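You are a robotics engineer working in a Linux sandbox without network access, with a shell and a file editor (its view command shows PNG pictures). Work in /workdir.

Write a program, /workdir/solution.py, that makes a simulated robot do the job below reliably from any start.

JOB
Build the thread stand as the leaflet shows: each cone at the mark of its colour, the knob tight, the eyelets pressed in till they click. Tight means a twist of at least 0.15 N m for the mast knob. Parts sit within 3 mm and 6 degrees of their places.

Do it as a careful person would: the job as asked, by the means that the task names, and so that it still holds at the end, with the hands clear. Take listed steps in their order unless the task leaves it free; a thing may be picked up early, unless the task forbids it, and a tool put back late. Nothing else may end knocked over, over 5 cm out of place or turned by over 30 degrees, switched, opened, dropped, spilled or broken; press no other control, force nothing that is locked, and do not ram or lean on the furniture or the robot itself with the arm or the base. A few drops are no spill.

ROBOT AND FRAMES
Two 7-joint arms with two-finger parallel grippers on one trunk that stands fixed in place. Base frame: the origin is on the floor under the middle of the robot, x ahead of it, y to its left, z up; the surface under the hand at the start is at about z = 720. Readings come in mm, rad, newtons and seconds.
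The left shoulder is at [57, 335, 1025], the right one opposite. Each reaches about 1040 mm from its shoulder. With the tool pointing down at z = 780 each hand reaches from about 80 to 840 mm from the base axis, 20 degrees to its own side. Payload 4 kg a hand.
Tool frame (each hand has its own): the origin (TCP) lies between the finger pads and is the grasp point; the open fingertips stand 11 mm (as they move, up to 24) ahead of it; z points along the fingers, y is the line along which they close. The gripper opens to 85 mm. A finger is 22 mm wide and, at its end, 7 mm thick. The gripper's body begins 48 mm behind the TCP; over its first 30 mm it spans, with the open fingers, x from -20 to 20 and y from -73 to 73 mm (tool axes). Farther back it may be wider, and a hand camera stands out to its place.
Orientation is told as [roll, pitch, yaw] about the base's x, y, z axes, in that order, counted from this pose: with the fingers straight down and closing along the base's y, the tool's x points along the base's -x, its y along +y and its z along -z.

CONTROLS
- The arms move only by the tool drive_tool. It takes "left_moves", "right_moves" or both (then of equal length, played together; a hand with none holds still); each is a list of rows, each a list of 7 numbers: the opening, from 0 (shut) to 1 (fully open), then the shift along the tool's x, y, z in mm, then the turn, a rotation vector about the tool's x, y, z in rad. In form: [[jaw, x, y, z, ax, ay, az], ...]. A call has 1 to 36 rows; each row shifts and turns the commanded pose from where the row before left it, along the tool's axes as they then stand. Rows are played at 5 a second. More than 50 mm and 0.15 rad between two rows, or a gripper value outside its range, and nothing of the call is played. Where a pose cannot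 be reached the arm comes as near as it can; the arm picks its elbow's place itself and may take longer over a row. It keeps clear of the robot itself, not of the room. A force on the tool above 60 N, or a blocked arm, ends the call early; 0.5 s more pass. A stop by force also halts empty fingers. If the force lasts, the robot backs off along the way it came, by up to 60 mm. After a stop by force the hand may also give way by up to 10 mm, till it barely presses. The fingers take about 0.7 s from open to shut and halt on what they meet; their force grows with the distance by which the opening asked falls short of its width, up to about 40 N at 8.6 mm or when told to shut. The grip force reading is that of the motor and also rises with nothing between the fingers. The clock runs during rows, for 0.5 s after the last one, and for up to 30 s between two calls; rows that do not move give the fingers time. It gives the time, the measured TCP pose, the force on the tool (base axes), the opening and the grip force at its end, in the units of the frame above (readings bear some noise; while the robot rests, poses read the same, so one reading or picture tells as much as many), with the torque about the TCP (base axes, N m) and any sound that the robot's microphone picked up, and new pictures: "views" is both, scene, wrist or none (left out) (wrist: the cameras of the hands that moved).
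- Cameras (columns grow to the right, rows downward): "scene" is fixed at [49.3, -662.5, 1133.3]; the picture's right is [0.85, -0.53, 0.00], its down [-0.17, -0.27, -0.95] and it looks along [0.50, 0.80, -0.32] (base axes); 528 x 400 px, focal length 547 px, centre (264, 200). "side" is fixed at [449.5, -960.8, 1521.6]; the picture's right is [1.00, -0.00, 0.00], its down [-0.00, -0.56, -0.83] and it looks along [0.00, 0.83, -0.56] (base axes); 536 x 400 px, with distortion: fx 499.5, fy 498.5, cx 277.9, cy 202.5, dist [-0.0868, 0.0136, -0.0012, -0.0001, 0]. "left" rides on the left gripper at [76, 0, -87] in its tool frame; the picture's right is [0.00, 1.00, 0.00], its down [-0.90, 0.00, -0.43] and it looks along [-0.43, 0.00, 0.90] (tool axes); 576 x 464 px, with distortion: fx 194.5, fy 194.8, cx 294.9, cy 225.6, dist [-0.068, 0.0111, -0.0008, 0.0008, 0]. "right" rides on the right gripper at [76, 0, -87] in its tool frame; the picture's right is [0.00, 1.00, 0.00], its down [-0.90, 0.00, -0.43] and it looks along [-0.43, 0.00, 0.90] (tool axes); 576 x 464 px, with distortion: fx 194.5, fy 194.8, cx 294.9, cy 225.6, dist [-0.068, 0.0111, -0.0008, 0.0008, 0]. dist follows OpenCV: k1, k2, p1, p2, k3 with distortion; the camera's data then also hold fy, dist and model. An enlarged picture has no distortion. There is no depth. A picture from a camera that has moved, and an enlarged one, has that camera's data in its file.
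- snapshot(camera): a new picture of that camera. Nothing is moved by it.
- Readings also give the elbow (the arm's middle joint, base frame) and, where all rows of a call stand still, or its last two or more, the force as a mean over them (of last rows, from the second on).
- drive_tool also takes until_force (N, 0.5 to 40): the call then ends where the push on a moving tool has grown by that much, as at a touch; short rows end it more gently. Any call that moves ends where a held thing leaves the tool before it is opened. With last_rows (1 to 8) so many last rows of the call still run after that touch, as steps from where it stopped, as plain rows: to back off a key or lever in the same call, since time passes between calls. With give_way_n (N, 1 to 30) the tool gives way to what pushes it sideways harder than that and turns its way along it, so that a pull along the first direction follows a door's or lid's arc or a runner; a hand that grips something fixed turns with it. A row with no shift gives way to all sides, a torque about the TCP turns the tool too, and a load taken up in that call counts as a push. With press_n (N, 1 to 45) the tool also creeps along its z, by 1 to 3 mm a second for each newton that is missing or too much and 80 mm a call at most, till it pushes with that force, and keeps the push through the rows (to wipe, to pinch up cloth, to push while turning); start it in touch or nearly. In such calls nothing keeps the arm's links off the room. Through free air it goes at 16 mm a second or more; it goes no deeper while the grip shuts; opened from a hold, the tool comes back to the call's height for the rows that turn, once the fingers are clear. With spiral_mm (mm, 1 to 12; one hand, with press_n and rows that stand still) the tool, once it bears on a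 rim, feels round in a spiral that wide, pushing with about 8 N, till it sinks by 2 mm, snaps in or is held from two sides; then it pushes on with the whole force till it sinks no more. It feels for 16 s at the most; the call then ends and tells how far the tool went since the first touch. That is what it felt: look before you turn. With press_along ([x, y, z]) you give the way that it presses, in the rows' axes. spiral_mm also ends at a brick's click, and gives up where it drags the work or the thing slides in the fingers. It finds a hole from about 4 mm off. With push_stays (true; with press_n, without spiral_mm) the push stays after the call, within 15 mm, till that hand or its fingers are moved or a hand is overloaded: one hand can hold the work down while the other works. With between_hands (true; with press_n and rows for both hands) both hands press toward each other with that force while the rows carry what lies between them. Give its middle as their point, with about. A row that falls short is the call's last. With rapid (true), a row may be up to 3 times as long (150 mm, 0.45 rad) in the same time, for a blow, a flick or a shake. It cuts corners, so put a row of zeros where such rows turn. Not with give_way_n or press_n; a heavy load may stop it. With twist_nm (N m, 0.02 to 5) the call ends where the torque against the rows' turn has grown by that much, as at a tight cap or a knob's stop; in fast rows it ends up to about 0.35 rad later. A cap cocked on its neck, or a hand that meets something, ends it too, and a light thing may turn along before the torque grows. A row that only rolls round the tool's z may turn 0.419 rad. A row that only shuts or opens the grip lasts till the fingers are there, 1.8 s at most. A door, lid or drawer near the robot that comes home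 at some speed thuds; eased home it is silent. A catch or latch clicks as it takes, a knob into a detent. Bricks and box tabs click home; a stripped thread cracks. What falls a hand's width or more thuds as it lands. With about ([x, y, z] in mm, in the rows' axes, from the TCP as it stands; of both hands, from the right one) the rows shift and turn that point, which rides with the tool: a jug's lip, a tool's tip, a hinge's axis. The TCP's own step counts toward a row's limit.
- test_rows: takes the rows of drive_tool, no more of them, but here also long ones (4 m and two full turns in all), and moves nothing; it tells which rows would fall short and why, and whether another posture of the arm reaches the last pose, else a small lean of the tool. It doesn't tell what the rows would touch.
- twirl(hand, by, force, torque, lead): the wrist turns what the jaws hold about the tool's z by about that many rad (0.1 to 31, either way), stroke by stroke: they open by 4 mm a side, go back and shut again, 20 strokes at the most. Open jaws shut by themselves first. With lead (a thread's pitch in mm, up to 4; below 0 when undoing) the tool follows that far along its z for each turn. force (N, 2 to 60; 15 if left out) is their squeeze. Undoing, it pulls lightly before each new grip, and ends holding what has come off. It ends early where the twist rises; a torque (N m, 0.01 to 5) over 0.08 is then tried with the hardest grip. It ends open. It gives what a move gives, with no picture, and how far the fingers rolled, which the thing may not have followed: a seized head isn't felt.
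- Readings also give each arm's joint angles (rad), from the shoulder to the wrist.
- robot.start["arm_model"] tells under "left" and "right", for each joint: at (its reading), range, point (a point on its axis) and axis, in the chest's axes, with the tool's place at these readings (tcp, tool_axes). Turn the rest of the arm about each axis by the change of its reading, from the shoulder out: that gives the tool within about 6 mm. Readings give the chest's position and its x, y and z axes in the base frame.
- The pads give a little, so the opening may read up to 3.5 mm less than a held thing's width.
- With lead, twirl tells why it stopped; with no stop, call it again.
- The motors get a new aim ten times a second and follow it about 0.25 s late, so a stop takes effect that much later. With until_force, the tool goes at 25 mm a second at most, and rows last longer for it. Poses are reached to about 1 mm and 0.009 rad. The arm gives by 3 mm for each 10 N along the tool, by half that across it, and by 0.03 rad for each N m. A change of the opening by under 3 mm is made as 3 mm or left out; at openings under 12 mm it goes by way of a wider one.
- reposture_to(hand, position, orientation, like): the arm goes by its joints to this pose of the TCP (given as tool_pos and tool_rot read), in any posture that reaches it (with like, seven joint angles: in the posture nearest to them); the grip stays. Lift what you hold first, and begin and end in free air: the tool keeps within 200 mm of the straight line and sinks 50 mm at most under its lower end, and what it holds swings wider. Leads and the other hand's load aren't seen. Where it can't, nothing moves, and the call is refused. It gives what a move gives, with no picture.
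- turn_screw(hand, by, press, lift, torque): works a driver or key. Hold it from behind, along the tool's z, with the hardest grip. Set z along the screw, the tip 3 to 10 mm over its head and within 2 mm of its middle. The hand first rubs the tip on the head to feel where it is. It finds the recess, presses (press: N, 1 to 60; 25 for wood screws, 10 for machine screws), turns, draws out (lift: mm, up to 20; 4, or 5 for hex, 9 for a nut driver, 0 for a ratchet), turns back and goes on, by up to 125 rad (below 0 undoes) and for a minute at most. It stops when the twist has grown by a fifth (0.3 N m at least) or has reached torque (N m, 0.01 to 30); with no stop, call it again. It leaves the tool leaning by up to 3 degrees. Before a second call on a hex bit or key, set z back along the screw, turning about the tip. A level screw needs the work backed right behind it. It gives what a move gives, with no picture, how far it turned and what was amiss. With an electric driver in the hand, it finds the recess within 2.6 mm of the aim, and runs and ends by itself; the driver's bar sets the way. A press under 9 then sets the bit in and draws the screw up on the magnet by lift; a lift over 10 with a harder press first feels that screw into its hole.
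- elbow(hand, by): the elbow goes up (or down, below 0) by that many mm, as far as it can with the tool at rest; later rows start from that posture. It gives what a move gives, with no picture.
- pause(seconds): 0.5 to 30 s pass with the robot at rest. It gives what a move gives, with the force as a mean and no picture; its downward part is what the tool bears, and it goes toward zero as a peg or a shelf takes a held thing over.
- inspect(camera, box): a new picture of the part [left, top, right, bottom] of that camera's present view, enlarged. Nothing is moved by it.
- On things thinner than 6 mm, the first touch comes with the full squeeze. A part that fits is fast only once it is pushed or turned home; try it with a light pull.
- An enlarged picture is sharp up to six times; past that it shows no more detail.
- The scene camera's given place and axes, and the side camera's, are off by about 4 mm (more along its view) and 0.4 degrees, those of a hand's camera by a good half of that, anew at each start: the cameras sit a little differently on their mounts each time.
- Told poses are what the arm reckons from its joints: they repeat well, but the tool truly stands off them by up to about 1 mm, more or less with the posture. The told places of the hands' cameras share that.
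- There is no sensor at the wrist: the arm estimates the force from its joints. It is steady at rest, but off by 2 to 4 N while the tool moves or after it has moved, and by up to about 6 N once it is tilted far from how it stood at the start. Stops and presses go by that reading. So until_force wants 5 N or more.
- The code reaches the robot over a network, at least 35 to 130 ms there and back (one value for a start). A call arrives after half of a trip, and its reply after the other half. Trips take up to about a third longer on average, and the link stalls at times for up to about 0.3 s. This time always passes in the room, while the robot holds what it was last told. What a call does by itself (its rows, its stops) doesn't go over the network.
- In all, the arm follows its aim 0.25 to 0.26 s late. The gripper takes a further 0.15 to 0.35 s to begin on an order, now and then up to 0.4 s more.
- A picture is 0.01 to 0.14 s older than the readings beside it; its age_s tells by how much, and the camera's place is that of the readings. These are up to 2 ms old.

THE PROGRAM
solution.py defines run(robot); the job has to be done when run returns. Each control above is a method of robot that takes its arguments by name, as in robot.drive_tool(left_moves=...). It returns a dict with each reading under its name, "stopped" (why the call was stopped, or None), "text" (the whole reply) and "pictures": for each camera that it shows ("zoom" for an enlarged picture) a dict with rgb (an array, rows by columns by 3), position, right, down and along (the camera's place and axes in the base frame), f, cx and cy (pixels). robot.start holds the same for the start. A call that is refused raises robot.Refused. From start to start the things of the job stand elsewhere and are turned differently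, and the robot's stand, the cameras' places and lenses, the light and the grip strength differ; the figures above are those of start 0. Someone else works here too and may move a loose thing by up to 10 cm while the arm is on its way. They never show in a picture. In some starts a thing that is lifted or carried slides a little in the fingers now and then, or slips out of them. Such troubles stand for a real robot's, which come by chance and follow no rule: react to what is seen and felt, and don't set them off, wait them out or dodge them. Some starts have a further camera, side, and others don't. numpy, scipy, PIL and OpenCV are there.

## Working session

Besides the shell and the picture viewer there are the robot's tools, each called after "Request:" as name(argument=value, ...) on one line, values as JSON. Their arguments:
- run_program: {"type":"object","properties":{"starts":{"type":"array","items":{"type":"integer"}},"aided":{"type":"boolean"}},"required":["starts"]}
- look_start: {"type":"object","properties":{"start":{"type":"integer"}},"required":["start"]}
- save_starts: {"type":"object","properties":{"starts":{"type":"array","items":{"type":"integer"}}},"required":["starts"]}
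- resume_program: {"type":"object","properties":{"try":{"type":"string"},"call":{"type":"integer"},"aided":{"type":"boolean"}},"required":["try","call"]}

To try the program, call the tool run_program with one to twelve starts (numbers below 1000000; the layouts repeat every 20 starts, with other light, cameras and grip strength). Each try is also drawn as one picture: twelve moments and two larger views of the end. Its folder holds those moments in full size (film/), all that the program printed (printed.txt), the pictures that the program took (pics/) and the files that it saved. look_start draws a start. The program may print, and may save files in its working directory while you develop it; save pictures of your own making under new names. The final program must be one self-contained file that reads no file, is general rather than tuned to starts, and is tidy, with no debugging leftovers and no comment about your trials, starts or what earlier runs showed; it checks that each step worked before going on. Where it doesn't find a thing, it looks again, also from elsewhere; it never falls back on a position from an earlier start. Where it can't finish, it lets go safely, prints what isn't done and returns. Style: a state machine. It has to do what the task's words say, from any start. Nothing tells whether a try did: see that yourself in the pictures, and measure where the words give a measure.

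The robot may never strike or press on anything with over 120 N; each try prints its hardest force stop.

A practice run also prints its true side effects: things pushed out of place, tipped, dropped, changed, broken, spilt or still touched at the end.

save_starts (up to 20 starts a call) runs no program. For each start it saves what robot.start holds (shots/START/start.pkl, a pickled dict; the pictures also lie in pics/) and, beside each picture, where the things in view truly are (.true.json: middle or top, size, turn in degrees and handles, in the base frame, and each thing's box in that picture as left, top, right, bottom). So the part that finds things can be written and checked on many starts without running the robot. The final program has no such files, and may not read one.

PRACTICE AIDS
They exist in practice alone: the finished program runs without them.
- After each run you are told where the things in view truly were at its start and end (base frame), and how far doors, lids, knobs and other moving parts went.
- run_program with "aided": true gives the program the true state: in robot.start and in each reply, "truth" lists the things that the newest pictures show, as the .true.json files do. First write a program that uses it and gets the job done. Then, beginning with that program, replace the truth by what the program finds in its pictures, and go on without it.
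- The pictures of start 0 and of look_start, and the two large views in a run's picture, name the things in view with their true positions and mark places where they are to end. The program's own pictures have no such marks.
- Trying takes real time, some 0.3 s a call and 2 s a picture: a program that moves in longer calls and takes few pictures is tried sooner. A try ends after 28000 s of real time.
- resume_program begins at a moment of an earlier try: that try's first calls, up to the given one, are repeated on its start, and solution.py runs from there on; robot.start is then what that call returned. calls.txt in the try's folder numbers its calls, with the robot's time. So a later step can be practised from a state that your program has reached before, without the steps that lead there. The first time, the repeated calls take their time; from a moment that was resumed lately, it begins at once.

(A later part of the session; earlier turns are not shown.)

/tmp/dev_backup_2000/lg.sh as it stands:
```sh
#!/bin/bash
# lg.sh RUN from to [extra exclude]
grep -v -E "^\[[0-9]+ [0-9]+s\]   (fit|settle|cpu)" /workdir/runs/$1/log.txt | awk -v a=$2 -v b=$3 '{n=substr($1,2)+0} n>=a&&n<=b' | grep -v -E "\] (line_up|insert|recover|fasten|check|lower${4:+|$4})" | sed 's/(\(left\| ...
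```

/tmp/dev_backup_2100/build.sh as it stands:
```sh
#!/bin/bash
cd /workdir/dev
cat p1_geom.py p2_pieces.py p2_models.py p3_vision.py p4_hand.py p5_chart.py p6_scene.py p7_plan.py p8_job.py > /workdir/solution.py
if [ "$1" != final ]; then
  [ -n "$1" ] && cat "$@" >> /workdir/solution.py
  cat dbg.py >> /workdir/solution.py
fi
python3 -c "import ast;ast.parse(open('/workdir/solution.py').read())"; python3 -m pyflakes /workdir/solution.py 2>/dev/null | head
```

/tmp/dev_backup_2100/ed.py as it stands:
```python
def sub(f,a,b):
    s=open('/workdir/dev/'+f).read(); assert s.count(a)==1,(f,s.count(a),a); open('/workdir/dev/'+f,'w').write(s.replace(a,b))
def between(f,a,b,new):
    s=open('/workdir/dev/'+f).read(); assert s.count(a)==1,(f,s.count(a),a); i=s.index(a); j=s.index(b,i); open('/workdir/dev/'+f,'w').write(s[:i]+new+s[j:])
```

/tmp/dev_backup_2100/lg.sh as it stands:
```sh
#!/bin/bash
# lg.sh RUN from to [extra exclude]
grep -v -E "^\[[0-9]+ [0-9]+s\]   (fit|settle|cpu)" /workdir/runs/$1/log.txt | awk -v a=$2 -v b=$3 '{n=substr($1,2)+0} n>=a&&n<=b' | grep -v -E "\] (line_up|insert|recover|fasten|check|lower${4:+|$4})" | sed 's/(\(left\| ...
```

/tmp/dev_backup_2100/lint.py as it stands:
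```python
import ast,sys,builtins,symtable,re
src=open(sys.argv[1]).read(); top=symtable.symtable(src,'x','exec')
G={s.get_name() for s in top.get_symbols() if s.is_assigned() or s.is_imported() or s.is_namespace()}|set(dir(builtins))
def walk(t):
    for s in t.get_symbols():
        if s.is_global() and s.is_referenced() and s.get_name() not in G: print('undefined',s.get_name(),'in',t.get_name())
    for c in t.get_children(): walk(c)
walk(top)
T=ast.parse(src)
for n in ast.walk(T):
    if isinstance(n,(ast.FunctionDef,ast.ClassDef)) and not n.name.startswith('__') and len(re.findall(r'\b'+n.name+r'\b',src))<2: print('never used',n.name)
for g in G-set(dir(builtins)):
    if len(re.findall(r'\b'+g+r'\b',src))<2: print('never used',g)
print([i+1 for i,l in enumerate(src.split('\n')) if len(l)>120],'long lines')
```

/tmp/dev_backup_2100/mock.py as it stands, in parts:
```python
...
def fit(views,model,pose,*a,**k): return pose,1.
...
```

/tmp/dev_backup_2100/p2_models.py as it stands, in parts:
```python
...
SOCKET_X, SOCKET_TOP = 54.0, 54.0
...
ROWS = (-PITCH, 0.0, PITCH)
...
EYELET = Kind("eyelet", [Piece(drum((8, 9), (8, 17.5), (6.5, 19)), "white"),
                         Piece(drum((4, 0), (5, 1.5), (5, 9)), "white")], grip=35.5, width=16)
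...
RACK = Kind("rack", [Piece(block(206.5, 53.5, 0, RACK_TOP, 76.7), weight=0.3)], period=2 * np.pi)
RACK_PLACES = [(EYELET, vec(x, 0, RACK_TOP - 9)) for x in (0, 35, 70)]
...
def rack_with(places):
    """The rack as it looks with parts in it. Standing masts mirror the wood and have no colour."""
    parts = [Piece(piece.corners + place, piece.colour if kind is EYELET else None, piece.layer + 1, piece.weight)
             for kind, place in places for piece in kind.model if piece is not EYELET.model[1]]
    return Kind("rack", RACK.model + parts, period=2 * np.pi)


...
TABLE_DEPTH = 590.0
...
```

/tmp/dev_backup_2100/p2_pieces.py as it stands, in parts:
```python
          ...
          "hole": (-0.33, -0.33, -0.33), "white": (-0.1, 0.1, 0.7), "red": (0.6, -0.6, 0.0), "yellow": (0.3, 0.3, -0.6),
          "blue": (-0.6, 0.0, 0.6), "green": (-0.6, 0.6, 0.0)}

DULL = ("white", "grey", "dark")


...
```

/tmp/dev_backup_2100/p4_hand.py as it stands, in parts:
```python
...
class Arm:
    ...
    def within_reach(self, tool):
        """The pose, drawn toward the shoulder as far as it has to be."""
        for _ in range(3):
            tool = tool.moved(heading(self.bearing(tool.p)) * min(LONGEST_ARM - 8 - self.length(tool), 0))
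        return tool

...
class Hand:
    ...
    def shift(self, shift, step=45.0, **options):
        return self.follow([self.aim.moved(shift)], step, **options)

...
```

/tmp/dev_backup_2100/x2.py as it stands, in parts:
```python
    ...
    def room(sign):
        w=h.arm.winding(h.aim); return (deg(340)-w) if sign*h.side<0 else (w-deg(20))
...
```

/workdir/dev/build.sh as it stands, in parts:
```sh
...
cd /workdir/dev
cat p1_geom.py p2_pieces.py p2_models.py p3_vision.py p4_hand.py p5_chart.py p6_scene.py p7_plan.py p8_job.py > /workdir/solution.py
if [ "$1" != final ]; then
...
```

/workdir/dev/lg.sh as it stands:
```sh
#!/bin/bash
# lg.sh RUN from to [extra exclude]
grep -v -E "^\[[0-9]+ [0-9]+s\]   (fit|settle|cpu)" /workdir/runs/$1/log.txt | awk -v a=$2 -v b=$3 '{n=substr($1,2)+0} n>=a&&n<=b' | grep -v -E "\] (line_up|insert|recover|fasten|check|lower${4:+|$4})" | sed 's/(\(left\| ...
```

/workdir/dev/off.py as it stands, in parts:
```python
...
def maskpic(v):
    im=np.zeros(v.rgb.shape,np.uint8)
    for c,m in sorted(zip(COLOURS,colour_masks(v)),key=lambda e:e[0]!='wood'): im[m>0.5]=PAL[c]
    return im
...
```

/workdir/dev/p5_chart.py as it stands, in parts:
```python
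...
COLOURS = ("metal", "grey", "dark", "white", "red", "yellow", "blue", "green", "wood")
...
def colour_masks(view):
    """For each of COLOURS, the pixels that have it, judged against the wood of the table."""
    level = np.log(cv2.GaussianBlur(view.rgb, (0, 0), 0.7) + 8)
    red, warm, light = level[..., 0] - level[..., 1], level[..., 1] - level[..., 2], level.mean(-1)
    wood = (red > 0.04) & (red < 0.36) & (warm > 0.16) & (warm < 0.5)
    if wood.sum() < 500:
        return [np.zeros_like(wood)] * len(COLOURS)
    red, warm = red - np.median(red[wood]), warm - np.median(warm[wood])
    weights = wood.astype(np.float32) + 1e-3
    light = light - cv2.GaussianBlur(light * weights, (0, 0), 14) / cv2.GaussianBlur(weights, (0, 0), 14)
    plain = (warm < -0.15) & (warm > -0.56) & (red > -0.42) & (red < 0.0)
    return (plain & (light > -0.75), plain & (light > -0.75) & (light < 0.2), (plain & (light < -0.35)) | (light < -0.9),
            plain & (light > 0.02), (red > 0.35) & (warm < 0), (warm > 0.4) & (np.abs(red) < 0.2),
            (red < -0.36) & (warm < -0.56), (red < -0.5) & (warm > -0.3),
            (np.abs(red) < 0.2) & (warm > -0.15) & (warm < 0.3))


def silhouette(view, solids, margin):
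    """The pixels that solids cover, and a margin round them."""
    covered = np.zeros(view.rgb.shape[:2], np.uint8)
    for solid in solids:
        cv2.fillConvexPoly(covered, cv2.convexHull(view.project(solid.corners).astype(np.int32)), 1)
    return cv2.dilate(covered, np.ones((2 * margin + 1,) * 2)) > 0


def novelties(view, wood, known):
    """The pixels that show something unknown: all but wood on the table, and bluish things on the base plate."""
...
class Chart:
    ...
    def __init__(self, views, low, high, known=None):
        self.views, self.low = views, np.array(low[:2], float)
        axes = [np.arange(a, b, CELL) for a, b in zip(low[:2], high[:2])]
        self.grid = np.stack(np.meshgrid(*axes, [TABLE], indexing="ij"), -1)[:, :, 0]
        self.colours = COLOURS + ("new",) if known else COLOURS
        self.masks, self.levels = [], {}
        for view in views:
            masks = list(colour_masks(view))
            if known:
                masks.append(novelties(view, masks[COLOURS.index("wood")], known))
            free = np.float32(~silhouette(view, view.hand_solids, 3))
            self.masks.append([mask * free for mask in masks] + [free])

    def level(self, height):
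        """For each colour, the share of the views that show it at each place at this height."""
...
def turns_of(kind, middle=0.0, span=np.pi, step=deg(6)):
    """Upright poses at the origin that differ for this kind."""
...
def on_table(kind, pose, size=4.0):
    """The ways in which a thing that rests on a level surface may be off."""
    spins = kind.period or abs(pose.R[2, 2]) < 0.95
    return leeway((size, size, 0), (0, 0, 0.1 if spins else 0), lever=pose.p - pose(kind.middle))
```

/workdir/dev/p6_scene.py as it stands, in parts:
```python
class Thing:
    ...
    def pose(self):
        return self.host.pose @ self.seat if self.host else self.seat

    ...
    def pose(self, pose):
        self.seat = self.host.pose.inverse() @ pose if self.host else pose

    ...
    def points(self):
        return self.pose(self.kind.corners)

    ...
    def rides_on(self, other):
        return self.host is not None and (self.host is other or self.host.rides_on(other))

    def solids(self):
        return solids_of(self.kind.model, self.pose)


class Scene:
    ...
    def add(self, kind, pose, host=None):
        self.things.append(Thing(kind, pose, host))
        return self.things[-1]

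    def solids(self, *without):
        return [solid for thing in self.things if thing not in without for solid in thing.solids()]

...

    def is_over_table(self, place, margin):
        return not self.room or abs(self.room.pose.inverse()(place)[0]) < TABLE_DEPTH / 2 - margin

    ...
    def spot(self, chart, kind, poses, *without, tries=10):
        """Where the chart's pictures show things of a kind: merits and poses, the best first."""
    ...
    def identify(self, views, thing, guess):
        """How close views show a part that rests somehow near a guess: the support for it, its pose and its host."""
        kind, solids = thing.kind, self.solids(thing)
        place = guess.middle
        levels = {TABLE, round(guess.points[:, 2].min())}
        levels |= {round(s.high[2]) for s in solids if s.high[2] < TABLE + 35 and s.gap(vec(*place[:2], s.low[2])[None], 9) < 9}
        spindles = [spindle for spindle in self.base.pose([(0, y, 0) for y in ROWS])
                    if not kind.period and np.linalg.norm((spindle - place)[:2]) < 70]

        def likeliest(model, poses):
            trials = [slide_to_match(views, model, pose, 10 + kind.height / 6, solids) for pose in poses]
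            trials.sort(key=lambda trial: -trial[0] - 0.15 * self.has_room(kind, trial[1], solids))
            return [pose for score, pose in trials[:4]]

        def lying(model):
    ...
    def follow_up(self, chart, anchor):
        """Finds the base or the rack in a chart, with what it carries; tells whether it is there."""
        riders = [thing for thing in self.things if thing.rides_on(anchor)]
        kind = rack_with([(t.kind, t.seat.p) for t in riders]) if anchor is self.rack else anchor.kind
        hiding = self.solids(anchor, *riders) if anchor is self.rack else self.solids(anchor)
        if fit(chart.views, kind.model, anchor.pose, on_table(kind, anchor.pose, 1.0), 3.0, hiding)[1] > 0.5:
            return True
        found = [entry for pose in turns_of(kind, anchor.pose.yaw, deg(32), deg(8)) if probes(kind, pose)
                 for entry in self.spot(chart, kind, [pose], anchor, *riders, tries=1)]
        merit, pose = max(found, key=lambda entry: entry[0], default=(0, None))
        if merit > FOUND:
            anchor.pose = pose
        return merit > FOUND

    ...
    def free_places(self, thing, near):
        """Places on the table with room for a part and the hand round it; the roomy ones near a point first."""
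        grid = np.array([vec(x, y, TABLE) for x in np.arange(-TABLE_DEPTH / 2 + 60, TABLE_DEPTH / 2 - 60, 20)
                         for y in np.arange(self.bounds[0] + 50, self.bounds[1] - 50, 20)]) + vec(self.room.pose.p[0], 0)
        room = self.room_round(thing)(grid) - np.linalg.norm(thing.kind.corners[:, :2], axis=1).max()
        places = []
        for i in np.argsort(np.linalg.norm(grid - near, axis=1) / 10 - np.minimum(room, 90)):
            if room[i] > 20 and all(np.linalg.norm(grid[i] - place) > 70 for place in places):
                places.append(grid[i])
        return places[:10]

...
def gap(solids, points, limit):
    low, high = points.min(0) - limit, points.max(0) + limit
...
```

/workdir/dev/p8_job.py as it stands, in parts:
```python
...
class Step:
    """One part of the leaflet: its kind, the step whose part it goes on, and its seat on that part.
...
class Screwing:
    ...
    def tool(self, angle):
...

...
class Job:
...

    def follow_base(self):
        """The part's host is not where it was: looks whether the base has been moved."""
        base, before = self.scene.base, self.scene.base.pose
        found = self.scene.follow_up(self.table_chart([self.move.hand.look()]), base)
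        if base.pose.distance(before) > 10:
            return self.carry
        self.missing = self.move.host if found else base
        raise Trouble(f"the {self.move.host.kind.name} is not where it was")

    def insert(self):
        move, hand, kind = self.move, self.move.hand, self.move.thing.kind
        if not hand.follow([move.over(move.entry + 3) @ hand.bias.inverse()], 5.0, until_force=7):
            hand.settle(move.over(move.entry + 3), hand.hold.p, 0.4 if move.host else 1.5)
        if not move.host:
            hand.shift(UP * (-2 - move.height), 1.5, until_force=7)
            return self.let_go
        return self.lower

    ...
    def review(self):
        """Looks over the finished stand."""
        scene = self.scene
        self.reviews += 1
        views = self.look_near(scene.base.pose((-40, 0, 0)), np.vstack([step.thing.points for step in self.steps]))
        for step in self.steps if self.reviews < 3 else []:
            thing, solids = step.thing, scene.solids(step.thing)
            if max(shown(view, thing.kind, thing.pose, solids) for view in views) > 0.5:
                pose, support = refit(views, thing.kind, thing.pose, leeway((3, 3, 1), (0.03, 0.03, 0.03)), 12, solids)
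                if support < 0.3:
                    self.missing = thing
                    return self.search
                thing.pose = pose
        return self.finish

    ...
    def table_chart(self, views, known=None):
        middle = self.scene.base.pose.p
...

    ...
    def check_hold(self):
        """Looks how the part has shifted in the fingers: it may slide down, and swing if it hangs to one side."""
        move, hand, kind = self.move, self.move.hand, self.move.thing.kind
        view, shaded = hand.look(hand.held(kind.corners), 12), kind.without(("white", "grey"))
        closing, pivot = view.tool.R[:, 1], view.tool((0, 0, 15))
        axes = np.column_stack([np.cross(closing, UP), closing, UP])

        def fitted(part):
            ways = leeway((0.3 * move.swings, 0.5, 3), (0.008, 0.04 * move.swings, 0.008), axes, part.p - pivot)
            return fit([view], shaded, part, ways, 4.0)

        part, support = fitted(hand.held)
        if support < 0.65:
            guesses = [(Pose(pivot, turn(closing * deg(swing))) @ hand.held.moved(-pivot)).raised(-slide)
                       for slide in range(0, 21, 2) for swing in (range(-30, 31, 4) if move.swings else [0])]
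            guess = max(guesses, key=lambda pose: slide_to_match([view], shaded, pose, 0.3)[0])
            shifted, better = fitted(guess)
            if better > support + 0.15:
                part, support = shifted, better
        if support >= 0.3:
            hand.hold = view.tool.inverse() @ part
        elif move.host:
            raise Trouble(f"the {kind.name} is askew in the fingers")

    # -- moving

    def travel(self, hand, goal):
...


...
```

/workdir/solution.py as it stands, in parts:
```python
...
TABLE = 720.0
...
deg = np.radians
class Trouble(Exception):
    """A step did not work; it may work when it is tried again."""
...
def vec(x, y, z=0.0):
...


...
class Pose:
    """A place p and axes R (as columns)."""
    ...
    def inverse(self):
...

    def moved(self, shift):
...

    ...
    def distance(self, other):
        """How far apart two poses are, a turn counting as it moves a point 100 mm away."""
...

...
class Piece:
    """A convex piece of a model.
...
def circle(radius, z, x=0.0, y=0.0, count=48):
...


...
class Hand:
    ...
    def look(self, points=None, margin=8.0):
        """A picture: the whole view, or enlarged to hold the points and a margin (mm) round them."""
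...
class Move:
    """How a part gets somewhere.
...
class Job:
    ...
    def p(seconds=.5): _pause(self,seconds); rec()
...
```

```bash
cd /workdir/dev; ./lg.sh 027_start648 0 900 | cut -c1-150 | grep -v spot
```

```text
468 wake 
468 choose:coupler 
468 search:coupler 
489 choose:coupler 
489 approach:coupler right [554.21 -22.96 783.22] yaw -45.0 tilt 162.0 -> [ 562.21 -246.96 783.22] yaw -45.0 tilt 162.0
494 drag:coupler 
497 TRUE mast coupler [537, -12, 745] tilt 90 yaw -171.0 [734, 757]
499 choose:coupler local [557.55 -12.42 745.5 ] yaw 6.6 tilt 90.0
499 search:coupler 
530 choose:coupler local [568.5 -6.97 745.5 ] yaw 10.2 tilt 90.0
530 approach:coupler right [562.43 -22.81 783.22] yaw -60.0 tilt 162.0 -> [ 554.43 -246.81 783.22] yaw -60.0 tilt 162.0
536 drag:coupler 
539 TRUE mast coupler [540, -12, 745] tilt 90 yaw -175.0 [734, 757]
541 choose:coupler local [569. -9.42 745.5 ] yaw 10.2 tilt 90.0
541 search:coupler 
562 choose:coupler local [571.85 -6.35 745.5 ] yaw 12.1 tilt 90.0
562 approach:coupler right [562.3 -15.69 768.63] yaw -30.0 tilt 162.0 -> [562.3 -15.69 768.63] yaw -30.0 tilt 162.0
567 grip:coupler 
572 TRUE mast coupler [535, -14, 746] tilt 90 yaw -96.0 [734, 758]
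574 TRUE mast coupler [539, -7, 811] tilt 51 yaw -37.0 [781, 842]
574 set_down:coupler 
575 carry:coupler w 23.9 F [ 1. 1.1 -3.4] hold [-4.92 12.86 25.76]
576 TRUE mast coupler [508, -171, 901] tilt 51 yaw 169.0 [871, 930]
577 TRUE mast coupler [420, -299, 746] tilt 59 yaw 61.0 [720, 773]
577 SHORT at [ 432.5 -275.1 786.4] yaw 60.4 tilt 162.1 for [ 430.06 -276.24 782.55] yaw 60.0 tilt 162.6 d 6.0 J [0.621, 0.737, 0.459, 1.883, -0.105, 0
577 TROUBLE Dropped the part left the fingers
578 TRUE mast coupler [421, -296, 731] tilt 90 yaw -119.0 [720, 743]
582 choose:coupler local [ 419.89 -271.19 731.57] yaw 102.5 tilt 89.5
582 search:coupler 
600 choose:coupler local [ 436.7 -268.8 731.5] yaw 60.7 tilt 90.0
600 approach:coupler right [ 410.89 -314.83 747.01] yaw -119.3 tilt 150.0 -> [ 359.62 -303.69 772.77] yaw 180.0 tilt 120.0
605 grip:coupler 
612 TRUE mast coupler [420, -297, 816] tilt 90 yaw 155.0 [804, 827]
612 carry:coupler w 22.8 F [-1.8 -1.2 0.8] hold [37.69 0. 40.14]
613 TRUE mast coupler [345, -303, 767] tilt 180 yaw 180.0 [734, 799]
616 TRUE mast coupler [344, -303, 755] tilt 180 yaw 180.0 [723, 787]
618 TRUE mast coupler [344, -303, 752] tilt 180 yaw 180.0 [720, 784]
618 let_go:coupler w 22.8 F [2.2 1.9 1.7] hold [37.58 -0.1 40.35] inseat [ 0.14 0.68 -0.22] yaw 0.1 tilt 0.2
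624 choose:coupler local [ 344.25 -303.01 720. ] yaw -0.0 tilt 0.0
624 approach:coupler right [ 344.25 -303.01 778. ] yaw -90.0 tilt 180.0 -> [548.77 16.93 881.5 ] yaw -5.6 tilt 180.0
629 grip:coupler 
636 TRUE mast coupler [343, -302, 836] tilt 180 yaw -180.0 [804, 868]
636 carry:coupler w 22.8 F [-0.4 0.7 -3.6] hold [ 0.7 0. 57.61]
637 TRUE mast coupler [549, 17, 920] tilt 180 yaw -96.0 [888, 952]
641 TRUE mast coupler [548, 18, 889] tilt 180 yaw -96.0 [857, 921]
647 TRUE mast coupler [548, 18, 856] tilt 180 yaw -96.0 [824, 888]
648 let_go:coupler w 22.8 F [0. 0.1 4. ] hold [ 0.69 -0.2 57.85] inseat [0.88 0.59 0.1 ] yaw -0.2 tilt 0.2
652 choose:coupler local [ 0.52 0.18 89.5 ] yaw -0.1 tilt 0.4
652 finish:coupler 
655 report:coupler 
```

```bash
cd /workdir/dev; python3 - <<'E'
from ed import *
sub('p2_pieces.py','''"green": (-0.6, 0.6, 0.0)}

DULL = ("white", "grey", "dark")
''','''"green": (-0.6, 0.6, 0.0)}
DULL = ("white", "grey", "dark")
''')
E
./build.sh final; python3 lint.py ../solution.py; wc -l ../solution.py; (for n in 0 2 4 6 8 10 12 14 16 18; do python3 mock.py $n 2>&1 | tr '\n' ' ' | cut -c1-230; echo; done > /tmp/mockA.txt & for n in 1 3 5 7 9 11 13 15 17 19; do python3 mock.py $n 2>&1 | tr '\n' ' '| cut -c1-230; echo; done > /tmp/mockB.txt; wait); cat /tmp/mockA.txt /tmp/mockB.txt | grep -v '^$'
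```

```text
[274, 324, 332, 573, 824, 885, 1038, 1115, 1121, 1449, 1576, 1598, 1735, 2088] long lines
2222 ../solution.py
The thread stand is built. 0 padL padL padL[16, 16] conR conL[8, 8] conR[24, 24] yelL redL bluL lowR couR thrL guiL knoR[0, 2] eyeR[0, 4] eyeL[0, 4] eyeL[0, 4] sim 704 calls 384 pics 102 slack 1 cpu 11 [1.8, 'choose'] 
The thread stand is built. 2 padR padL padL[16, 16] conR conR conR[8, 8] yelR redL bluL lowR couR thrR guiL knoR[0, 2] eyeR[0, 4] eyeR[0, 4] eyeR[0, 4] sim 666 calls 380 pics 102 slack 1 cpu 9 [1.6, 'choose'] 
The thread stand is built. 4 padR padL padL conR conR conR[16, 16] yelL redL bluL lowR couR thrR guiR knoR[0, 2] eyeR[0, 4] eyeR[0, 4] eyeR[0, 4] sim 696 calls 382 pics 102 slack 23 cpu 8 [1.5, 'choose'] 
The thread stand is built. 6 padL padL padL conR conR conL yelL redL bluL lowL couR thrL guiL[8, 8] knoR[8, 10] eyeR[0, 4] eyeL[0, 4] eyeL[0, 4] sim 758 calls 401 pics 102 slack -2 cpu 10 [2.1, 'choose'] 
The thread stand is built. 8 padL padL padL[16, 16] conL conR conR[16, 16] yelL redL bluL lowR couR thrR guiR knoR[0, 2] eyeR[0, 4] eyeR[0, 4] eyeR[0, 4] sim 664 calls 377 pics 102 slack 28 cpu 10 [1.9, 'choose'] 
The thread stand is built. 10 padL padL padL conR conR conR[8, 8] yelL redL bluL lowL[8, 8] couR[16, 16] thrL[16, 16] guiL[8, 8] knoRT knoL[8, 10] eyeR[0, 4] eyeR[8, 11] eyeL[0, 4] sim 778 calls 411 pics 105 slack -0 cpu 11 [2.1, 
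The thread stand is built. 12 padL padL padL[16, 16] conR conL conL yelL redL bluL lowL couL thrL[8, 8] guiL knoR[16, 17] eyeR[0, 4] eyeL[0, 4] eyeL[0, 4] sim 744 calls 409 pics 102 slack -1 cpu 8 [1.9, 'choose'] 
The thread stand is built. 14 padL padL padL conL conR conR[8, 8] yelL redL bluL lowR couR thrR guiR knoR[0, 2] eyeR[0, 4] eyeR[0, 4] eyeR[0, 4] sim 668 calls 378 pics 102 slack 29 cpu 10 [1.9, 'choose'] 
The thread stand is built. 16 padL padL padL[16, 16] conR conR conL yelL redL bluL lowR couR thrR guiR knoR[16, 15] eyeR[0, 4] eyeR[0, 4] eyeR[0, 4] sim 740 calls 404 pics 102 slack -2 cpu 12 [2.5, 'choose'] 
The thread stand is built. 18 padL padL padL[16, 16] conR conR conR yelL redL bluL lowR couR thrR guiR knoR[0, 2] eyeR[0, 4] eyeR[0, 4] eyeR[0, 4] sim 655 calls 376 pics 102 slack 1 cpu 13 [2.9, 'choose'] 
The thread stand is built. 1 padR padL padR conR conR conL yelR redL bluL lowR couR thrR guiR[8, 8] knoR[0, 2] eyeR[0, 4] eyeR[0, 4] eyeR[0, 4] sim 706 calls 384 pics 102 slack 1 cpu 11 [2.3, 'choose'] 
The thread stand is built. 3 padL padL[16, 16] padL[16, 16] conR conR conL yelL redL bluL lowR couR thrR guiR knoR[0, 2] eyeL[0, 4] eyeR[0, 4] eyeL[0, 4] sim 688 calls 380 pics 102 slack 8 cpu 11 [1.9, 'choose'] 
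The thread stand is built. 5 padL padR padL[16, 16] conR conR conR yelL redL[24, 24] bluL lowR couR thrR guiL knoR[0, 2] eyeR[0, 4] eyeR[0, 4] eyeL[0, 4] sim 705 calls 384 pics 102 slack 1 cpu 12 [2.5, 'choose'] 
The thread stand is built. 7 padL padL[16, 16] padL[16, 16] conR conR conR yelL redL bluL lowR couR thrR guiR[8, 8] knoR[0, 2] eyeR[0, 4] eyeR[0, 4] eyeL[0, 4] sim 660 calls 377 pics 102 slack 15 cpu 11 [2.1, 'choose'] 
The thread stand is built. 9 padL padL padL conL conR conR yelL redL bluL lowR couR thrL guiL knoR[0, 2] eyeR[0, 4] eyeR[0, 4] eyeL[0, 4] sim 678 calls 379 pics 102 slack -0 cpu 11 [2.0, 'choose'] 
The thread stand is built. 11 padR padR padL[16, 16] conR conR conR[8, 8] yelR redL bluL lowR couR thrR guiL knoR[0, 2] eyeR[0, 4] eyeR[0, 4] eyeR[0, 4] sim 679 calls 383 pics 102 slack 2 cpu 12 [2.2, 'choose'] 
The thread stand is built. 13 padR padL padL conR conR conR yelR redL bluR lowR couR thrR guiR knoR[0, 2] eyeR[0, 4] eyeR[0, 4] eyeR[0, 4] sim 686 calls 381 pics 102 slack 1 cpu 12 [2.1, 'choose'] 
The thread stand is built. 15 padL padL padL conR conL conL yelL redL bluL lowL[8, 8] couL thrL[16, 16] guiL[8, 8] knoL[8, 10] eyeL[0, 4] eyeL[0, 4] eyeL[0, 4] sim 715 calls 388 pics 102 slack 0 cpu 9 [2.0, 'choose'] 
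The thread stand is built. 17 padL padL padL[16, 16] conR conR conR[8, 8] yelL redL bluL lowR couR thrR guiL[8, 8] knoR[0, 2] eyeR[0, 4] eyeR[0, 4] eyeR[0, 4] sim 686 calls 381 pics 102 slack 13 cpu 11 [2.3, 'choose'] 
The thread stand is built. 19 padL padL padL[16, 16] conR conL conR[8, 8] yelL redL bluL lowR couR thrR guiR knoR[0, 2] eyeR[0, 4] eyeR[0, 4] eyeR[0, 4] sim 681 calls 381 pics 102 slack 26 cpu 11 [2.4, 'choose'] 
```

```bash
cd /workdir/dev; cat lint.py | head -20; for n in 274 324 332 573 824 885 1038 1115 1121 1449 1576 1598 1735 2088; do sed -n ${n}p ../solution.py | awk -v n=$n '{print n" ("length($0)"): "$0}'; done
```

```text
import ast,sys,builtins,symtable,re
src=open(sys.argv[1]).read(); top=symtable.symtable(src,'x','exec')
G={s.get_name() for s in top.get_symbols() if s.is_assigned() or s.is_imported() or s.is_namespace()}|set(dir(builtins))
def walk(t):
    for s in t.get_symbols():
        if s.is_global() and s.is_referenced() and s.get_name() not in G: print('undefined',s.get_name(),'in',t.get_name())
    for c in t.get_children(): walk(c)
walk(top)
T=ast.parse(src)
for n in ast.walk(T):
    if isinstance(n,(ast.FunctionDef,ast.ClassDef)) and not n.name.startswith('__') and len(re.findall(r'\b'+n.name+r'\b',src))<2: print('never used',n.name)
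for g in G-set(dir(builtins)):
    if len(re.findall(r'\b'+g+r'\b',src))<2: print('never used',g)
print([i+1 for i,l in enumerate(src.split('\n')) if len(l)>120],'long lines')
274 (122):         model += [Piece(circle(6, 10, -SOCKET_X, dot), colour, 1), Piece(circle(5, 9.5, -SOCKET_X, hole), "hole", 1, 0.5)]
324 (121):                probes=[("white", [(8, y, 15) for y in range(-200, 201, 25)], [(-9, y, 0) for y in range(-200, 201, 25)])]
332 (122):             probes=[("wood", *[[(side * (TABLE_DEPTH / 2 + out), y, 0) for y in range(-300, 301, 20)] for out in (-7, 7)])
573 (121):                  limb(side, (15, gap + 2, gap + 28, tip - 37), (20, gap - 1, gap + 30, tip - 50), (20, 6, knuckle, -80))]
824 (121):     return (plain & (light > -0.75), plain & (light > -0.75) & (light < 0.2), (plain & (light < -0.35)) | (light < -0.9),
885 (124):         return sum(self.level(z)[colour][i:i + rows, j:j + columns] for (i, j), z in zip(cells, points[:, 2])) / len(points)
1038 (128):         levels |= {round(s.high[2]) for s in solids if s.high[2] < TABLE + 35 and s.gap(vec(*place[:2], s.low[2])[None], 9) < 9}
1115 (126):                 heapq.heappush(queue, (cost + np.hypot(x, y) * (1 + 20 / (free + 3)), [*cells, (shift[0] + x, shift[1] + y)]))
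1121 (121):                          for y in np.arange(self.bounds[0] + 50, self.bounds[1] - 50, 20)]) + vec(self.room.pose.p[0], 0)
1449 (121):     return steps + [lower, coupler, upper, arm, knob] + [Step(EYELET, arm, Pose((-SOCKET_X, y, 0.8)), 9.2) for y in ROWS]
1576 (122):             self.travel(hand, hand.arm.within_reach(Pose.tool(base.pose((-35, 0, height - TABLE)), hand.side * deg(yaw))))
1598 (121):         scene.rack = scene.add(RACK, likeliest(scene.spot(chart, rack_with(RACK_PLACES), turns_of(RACK), tries=4), RACK))
1735 (123):                     move = Move(hand, thing, thing.pose.inverse() @ tool, thing.pose.moved(shift), span=0, way=way[:k + 1])
2088 (121):         found = [(fit(chart.views, kind.model, seat, on_table(kind, seat, 1.0), 4.0, scene.solids(thing))[1], seat, host)
```

```bash
cd /workdir/dev; python3 - <<'E'
from ed import *
sub('p2_models.py','''colour, 1), Piece(circle(5, 9.5''','''colour, 1),
                  Piece(circle(5, 9.5''')
sub('p2_models.py','''range(-200, 201, 25)], [(-9, y, 0)''','''range(-200, 201, 25)],
                        [(-9, y, 0)''')
sub('p2_models.py','''range(-300, 301, 20)] for out in (-7, 7)])
                    for side in (1, -1)])''','''range(-300, 301, 20)]
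                               for out in (-7, 7)]) for side in (1, -1)])''')
sub('p4_hand.py','''tip - 50), (20, 6, knuckle, -80))]''','''tip - 50),
                      (20, 6, knuckle, -80))]''')
between('p5_chart.py','''    return (plain & (light > -0.75), plain''','''

def silhouette''','''    return {"metal": plain & (light > -0.75), "grey": plain & (light > -0.75) & (light < 0.2),
            "dark": (plain & (light < -0.35)) | (light < -0.9), "white": plain & (light > 0.02),
            "red": (red > 0.35) & (warm < 0), "yellow": (warm > 0.4) & (np.abs(red) < 0.2),
            "blue": (red < -0.36) & (warm < -0.56), "green": (red < -0.5) & (warm > -0.3),
            "wood": (np.abs(red) < 0.2) & (warm > -0.15) & (warm < 0.3)}
''')
sub('p5_chart.py','return [np.zeros_like(wood)] * len(COLOURS)','return dict.fromkeys(COLOURS, np.zeros_like(wood))')
sub('p5_chart.py','''            masks = list(colour_masks(view))
            if known:
                masks.append(novelties(view, masks[COLOURS.index("wood")], known))
''','''            masks = colour_masks(view)
            if known:
                masks["new"] = novelties(view, masks["wood"], known)
''')
sub('p5_chart.py','[mask * free for mask in masks] + [free]','[masks[colour] * free for colour in self.colours] + [free]')
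sub('p5_chart.py','''        return sum(self.level(z)[colour][i:i + rows, j:j + columns] for (i, j), z in zip(cells, points[:, 2])) / len(points)
''','''        total = sum(self.level(z)[colour][i:i + rows, j:j + columns] for (i, j), z in zip(cells, points[:, 2]))
        return total / len(points)
''')
sub('p6_scene.py','''        levels = {TABLE, round(guess.points[:, 2].min())}
        levels |= {round(s.high[2]) for s in solids if s.high[2] < TABLE + 35 and s.gap(vec(*place[:2], s.low[2])[None], 9) < 9}
''','''        under = [s for s in solids if s.high[2] < TABLE + 35 and s.gap(vec(*place[:2], s.low[2])[None], 9) < 9]
        levels = {TABLE, round(guess.points[:, 2].min()), *(round(solid.high[2]) for solid in under)}
''')
sub('p6_scene.py','''                heapq.heappush(queue, (cost + np.hypot(x, y) * (1 + 20 / (free + 3)), [*cells, (shift[0] + x, shift[1] + y)]))
''','''                further = [*cells, (shift[0] + x, shift[1] + y)]
                heapq.heappush(queue, (cost + np.hypot(x, y) * (1 + 20 / (free + 3)), further))
''')
sub('p6_scene.py','''        grid = np.array([vec(x, y, TABLE) for x in np.arange(-TABLE_DEPTH / 2 + 60, TABLE_DEPTH / 2 - 60, 20)
                         for y in np.arange(self.bounds[0] + 50, self.bounds[1] - 50, 20)]) + vec(self.room.pose.p[0], 0)
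''','''        grid = np.array([vec(self.room.pose.p[0] + x, y, TABLE)
                         for x in np.arange(-TABLE_DEPTH / 2 + 60, TABLE_DEPTH / 2 - 60, 20)
                         for y in np.arange(self.bounds[0] + 50, self.bounds[1] - 50, 20)])
''')
sub('p8_job.py','''    return steps + [lower, coupler, upper, arm, knob] + [Step(EYELET, arm, Pose((-SOCKET_X, y, 0.8)), 9.2) for y in ROWS]
''','''    eyelets = [Step(EYELET, arm, Pose((-SOCKET_X, y, 0.8)), 9.2) for y in ROWS]
    return [*steps, lower, coupler, upper, arm, knob, *eyelets]
''')
sub('p8_job.py','''            self.travel(hand, hand.arm.within_reach(Pose.tool(base.pose((-35, 0, height - TABLE)), hand.side * deg(yaw))))
''','''            tool = Pose.tool(base.pose((-35, 0, height - TABLE)), hand.side * deg(yaw))
            self.travel(hand, hand.arm.within_reach(tool))
''')
sub('p8_job.py','''        scene.rack = scene.add(RACK, likeliest(scene.spot(chart, rack_with(RACK_PLACES), turns_of(RACK), tries=4), RACK))
''','''        racks = scene.spot(chart, rack_with(RACK_PLACES), turns_of(RACK), tries=4)
        scene.rack = scene.add(RACK, likeliest(racks, RACK))
''')
sub('p8_job.py','''                    move = Move(hand, thing, thing.pose.inverse() @ tool, thing.pose.moved(shift), span=0, way=way[:k + 1])
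                    best = (worst - 15 * k, move, thing.pose)
''','''                    grasp, end = thing.pose.inverse() @ tool, thing.pose.moved(shift)
                    best = (worst - 15 * k, Move(hand, thing, grasp, end, span=0, way=way[:k + 1]), thing.pose)
''')
sub('p8_job.py','''        found = [(fit(chart.views, kind.model, seat, on_table(kind, seat, 1.0), 4.0, scene.solids(thing))[1], seat, host)
''','''        solids = scene.solids(thing)
        found = [(fit(chart.views, kind.model, seat, on_table(kind, seat, 1.0), 4.0, solids)[1], seat, host)
''')
sub('off.py','sorted(zip(COLOURS,colour_masks(v)),','sorted(colour_masks(v).items(),')
E
./build.sh final; python3 lint.py ../solution.py; python3 t12.py 023_start535 514; python3 t12.py 024_start648 466;  python3 mock.py 10 | cut -c1-200; python3 t11.py 024_start648 466 /tmp/pose_648.pkl; sed -n '/def identify/,/def follow_up/p' ../solution.py; sed -n '/def search/,/# -- the end/p' ../solution.py
```

```text
[] long lines
514 lower mast [99, 100, 101] lower mast [692.0, 53.0, 763.0] tilt 68 yaw -88.0 [734.0, 79
    [690.  84. 780.]t0 -> 0.76 [694.  61. 765.] t112 2s
466 coupler [92, 93, 94] mast coupler [525.0, -14.0, 745.0] tilt 90 yaw -90.0 [734.0,
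    [525. -11. 746.]t90 -> 0.74 [526. -14. 746.] t90 3s
The thread stand is built.
10 padL padL padL conR conR conR[8, 8] yelL redL bluL lowL[8, 8] couR[16, 16] thrL[16, 16] guiL[8, 8] knoRT knoL[8, 10] eyeR[0, 4] eyeR[8, 11] eyeL[0, 4] sim 778 calls 411 pics 105 slack -0 cpu 13 [2.
coupler right span 0 [554.3 -23.1 783.2] yaw -45 tilt 162 -> [ 562.3 -247.1  783.2] yaw -45 tilt 162 T90
coupler right span 23 [ 512.9 -240.7  761. ] yaw -173 tilt 150 -> [ 359.6 -303.7  772.8] yaw 180 tilt 120 T0
coupler right span 23 [ 344.1 -303.7  778. ] yaw -90 tilt 180 -> [548.8  16.9 881.5] yaw -6 tilt 180 T0
    def identify(self, views, thing, guess):
        """How close views show a part that rests somehow near a guess: the support for it, its pose and its host."""
        kind, solids = thing.kind, self.solids(thing)
        place = guess.middle
        under = [s for s in solids if s.high[2] < TABLE + 35 and s.gap(vec(*place[:2], s.low[2])[None], 9) < 9]
        levels = {TABLE, round(guess.points[:, 2].min()), *(round(solid.high[2]) for solid in under)}
        spindles = [spindle for spindle in self.base.pose([(0, y, 0) for y in ROWS])
                    if not kind.period and np.linalg.norm((spindle - place)[:2]) < 70]

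        def likeliest(model, poses):
            trials = [slide_to_match(views, model, pose, 10 + kind.height / 6, solids) for pose in poses]
            trials.sort(key=lambda trial: -trial[0] - 0.15 * self.has_room(kind, trial[1], solids))
            return [pose for score, pose in trials[:4]]

        def lying(model):
            poses = [pose.moved(vec(*(place - pose(kind.middle))[:2], level))
                     for level in levels for poses in lies_of(kind) for pose in poses]
            return [fit(views, model, pose, on_table(kind, pose), 6.0, solids)
                    for pose in [guess.pose, *likeliest(model, poses)]]

        def aslant(poses):
            for pose in likeliest(kind.model, poses):
                for reach in (12.0, 6.0):
                    ways = leeway((4, 4, 8), (0.15, 0.15, 0.15), lever=pose.p - pose(kind.middle))
                    pose, support = fit(views, kind.model, pose, ways, reach, solids)
                yield pose, support

        def attempts():
            yield flat, 0.0
            yield aslant([tipped(kind, pose, deg(angle)) for pose, _ in flat for angle in (-30, -15, 0, 15, 30)]), 0.08
            yield aslant([Pose(spindle + UP * height, turn(heading(deg(way)) * deg(tilt))) for spindle in spindles
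                          for height in (55, 78) for tilt in (15, 32) for way in range(0, 360, 30)]), 0.08
            yield lying(kind.without(DULL)), 0.12

        def hangs(pose):
            return pose.p[2] > TABLE + 40 and any(np.linalg.norm((pose.p - spindle)[:2]) < 12 for spindle in spindles)

        flat, found = lying(kind.model), [(0.0, guess.pose, None)]
        for fits, doubt in attempts():
            for pose, support in fits:
                if guess.host and pose.tilt < 0.1 and np.linalg.norm(pose.p - guess.pose.p) < 4:
                    found.append((support - doubt + 0.08, pose, guess.host))
                elif hangs(pose) or self.has_room(kind, pose, solids):
                    found.append((support - doubt, pose, None))
            if max(entry[0] for entry in found) >= 0.7:
                break
        return max(found, key=lambda entry: entry[0] + 0.05 * (entry[1].tilt < 0.1))

    def follow_up(self, chart, anchor):
    def search(self):
        """Looks for a part at its seat, then round the place where it was last known, and then all over the table."""
        thing, place = self.missing, vec(*self.missing.middle[:2], TABLE)
        step = self.step = next((step for step in self.steps if step.thing is thing), self.step)
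        if thing is step.thing:
            step.thing, step.done = None, False
        if thing.kind is step.kind and np.linalg.norm((step.target.p - place)[:2]) < 80:
            hand = self.nearest_hand(place)
            aside = step.target.p + vec(0, 50 * hand.side)
            if self.hover(hand, aside, aside[2] + thing.kind.height + 45) and self.seated(hand, thing):
                step.done, self.missing = thing.kind not in (KNOB, EYELET), None
                return self.choose
        views = self.look_near(place)
        if not self.find(thing, Chart(views, place - 200, place + 200, self.scene.solids(thing))):
            views += [view for hand in self.hands for view in self.look_round(hand, 15.0 * (step.troubles % 4))]
            # A part that is not needed yet is sought again when its turn comes.
            if not self.find(thing, self.table_chart(views, self.scene.solids(thing))) and thing.kind is step.kind:
                raise Trouble(f"the {thing.kind.name} was not found")
        self.missing = None
        return self.choose

    def find(self, thing, chart):
        """Looks closely at the places where a chart may show a part; tells whether it is at one of them."""
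        scene, kind = self.scene, thing.kind
        there = [anchor for anchor in (scene.base, scene.rack) if scene.follow_up(chart, anchor)]
        if thing is scene.base:
            return thing in there
        guesses, reach = self.guesses(thing, chart), np.linalg.norm(kind.corners - kind.middle, axis=1).max() + 15
        best = (0.0, None, None)
        for _ in range(4):
            if guesses and best[0] < 0.72:
                guess = guesses[0]
                views = self.look_near(guess.middle, drum((reach, -20), (reach, 60)) + guess.middle)
                best = max(best, scene.identify(views, thing, guess), key=lambda entry: entry[0])
                guesses = [other for other in guesses if np.linalg.norm((other.middle - guess.middle)[:2]) > 20]
        if best[0] >= SEEN:
            thing.put(*best[1:])
        return best[0] >= SEEN

    def guesses(self, thing, chart):
        """Where a chart may show a part, the likeliest first: in the rack, on a spindle, or anywhere."""
        scene, kind = self.scene, thing.kind
        taken = [other.seat.p for other in scene.things if other.host is scene.rack and other is not thing]
        seats = [(scene.rack.pose @ Pose(place), scene.rack) for other, place in RACK_PLACES
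                 if other is kind and all(np.linalg.norm(p - place) > 15 for p in taken)]
        seats += [(step.target, scene.base) for step in self.steps
                  if step.kind.is_shaped_like(kind) and step.host.thing is scene.base and not step.thing]
        solids = scene.solids(thing)
        found = [(fit(chart.views, kind.model, seat, on_table(kind, seat, 1.0), 4.0, solids)[1], seat, host)
                 for seat, host in seats]
        lies = list(itertools.product((0, PLATE, RACK_TOP), lies_of(kind)))
        if kind.height > 60:
            lies.append((PLATE, [tipped(kind, pose, deg(angle)) for pose in lies_of(kind)[1] for angle in (-20, 20)]))
        for level, poses in lies:
            poses = [pose.raised(level) for pose in poses]
            found += [(merit, pose, None) for merit, pose in scene.spot(chart, kind, poses, thing, tries=3)]
        # Right under where it was last known, it may lie in a way that the chart does not show.
        found.append((0.45, thing.pose, None))
        found.sort(key=lambda entry: np.linalg.norm(entry[1].p - thing.pose.p) / 2000 - entry[0])
        return [Thing(kind, pose, host) for merit, pose, host in found if merit > 0.3]

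    # -- the end
```

```bash
cd /workdir/dev; grep -n "rides_on" p*.py; python3 - <<'E'
from ed import *
sub('p6_scene.py','''        riders = [thing for thing in self.things if thing.rides_on(anchor)]
''','''        riders = self.riders(anchor)
''')
sub('p6_scene.py','''    def is_over_table(''','''    def riders(self, host):
        return [thing for thing in self.things if thing.rides_on(host)]

    def is_over_table(''')
between('p8_job.py','''    def follow_base(self):''','''    def insert(self):''','''    def follow_base(self):
        """The part's host is not where it was: looks whether the base has been moved."""
        scene, host, before = self.scene, self.move.host, self.scene.base.pose
        found = scene.follow_up(self.table_chart([self.move.hand.look()]), scene.base)
        if scene.base.pose.distance(before) > 10:
            return self.carry
        self.missing = host if found and not scene.riders(host) else scene.base
        raise Trouble(f"the {host.kind.name} is not where it was")

''')
sub('p8_job.py','''                if support < 0.3:
                    self.missing = thing
                    return self.search
                thing.pose = pose
''','''                if support >= 0.3:
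                    thing.pose = pose
                elif not scene.riders(thing):
                    self.missing = thing
                    return self.search
''')
E
./build.sh final; python3 lint.py ../solution.py; python3 mock.py 6 | cut -c1-200; cp ../solution.py old/final_028.py
```

```text
p6_scene.py:33:    def rides_on(self, other):
p6_scene.py:34:        return self.host is not None and (self.host is other or self.host.rides_on(other))
p6_scene.py:129:        riders = [thing for thing in self.things if thing.rides_on(anchor)]
[] long lines
The thread stand is built.
6 padL padL padL conR conR conL yelL redL bluL lowL couR thrL guiL[8, 8] knoR[8, 10] eyeR[0, 4] eyeL[0, 4] eyeL[0, 4] sim 758 calls 401 pics 102 slack -2 cpu 12 [2.6, 'choose']
```

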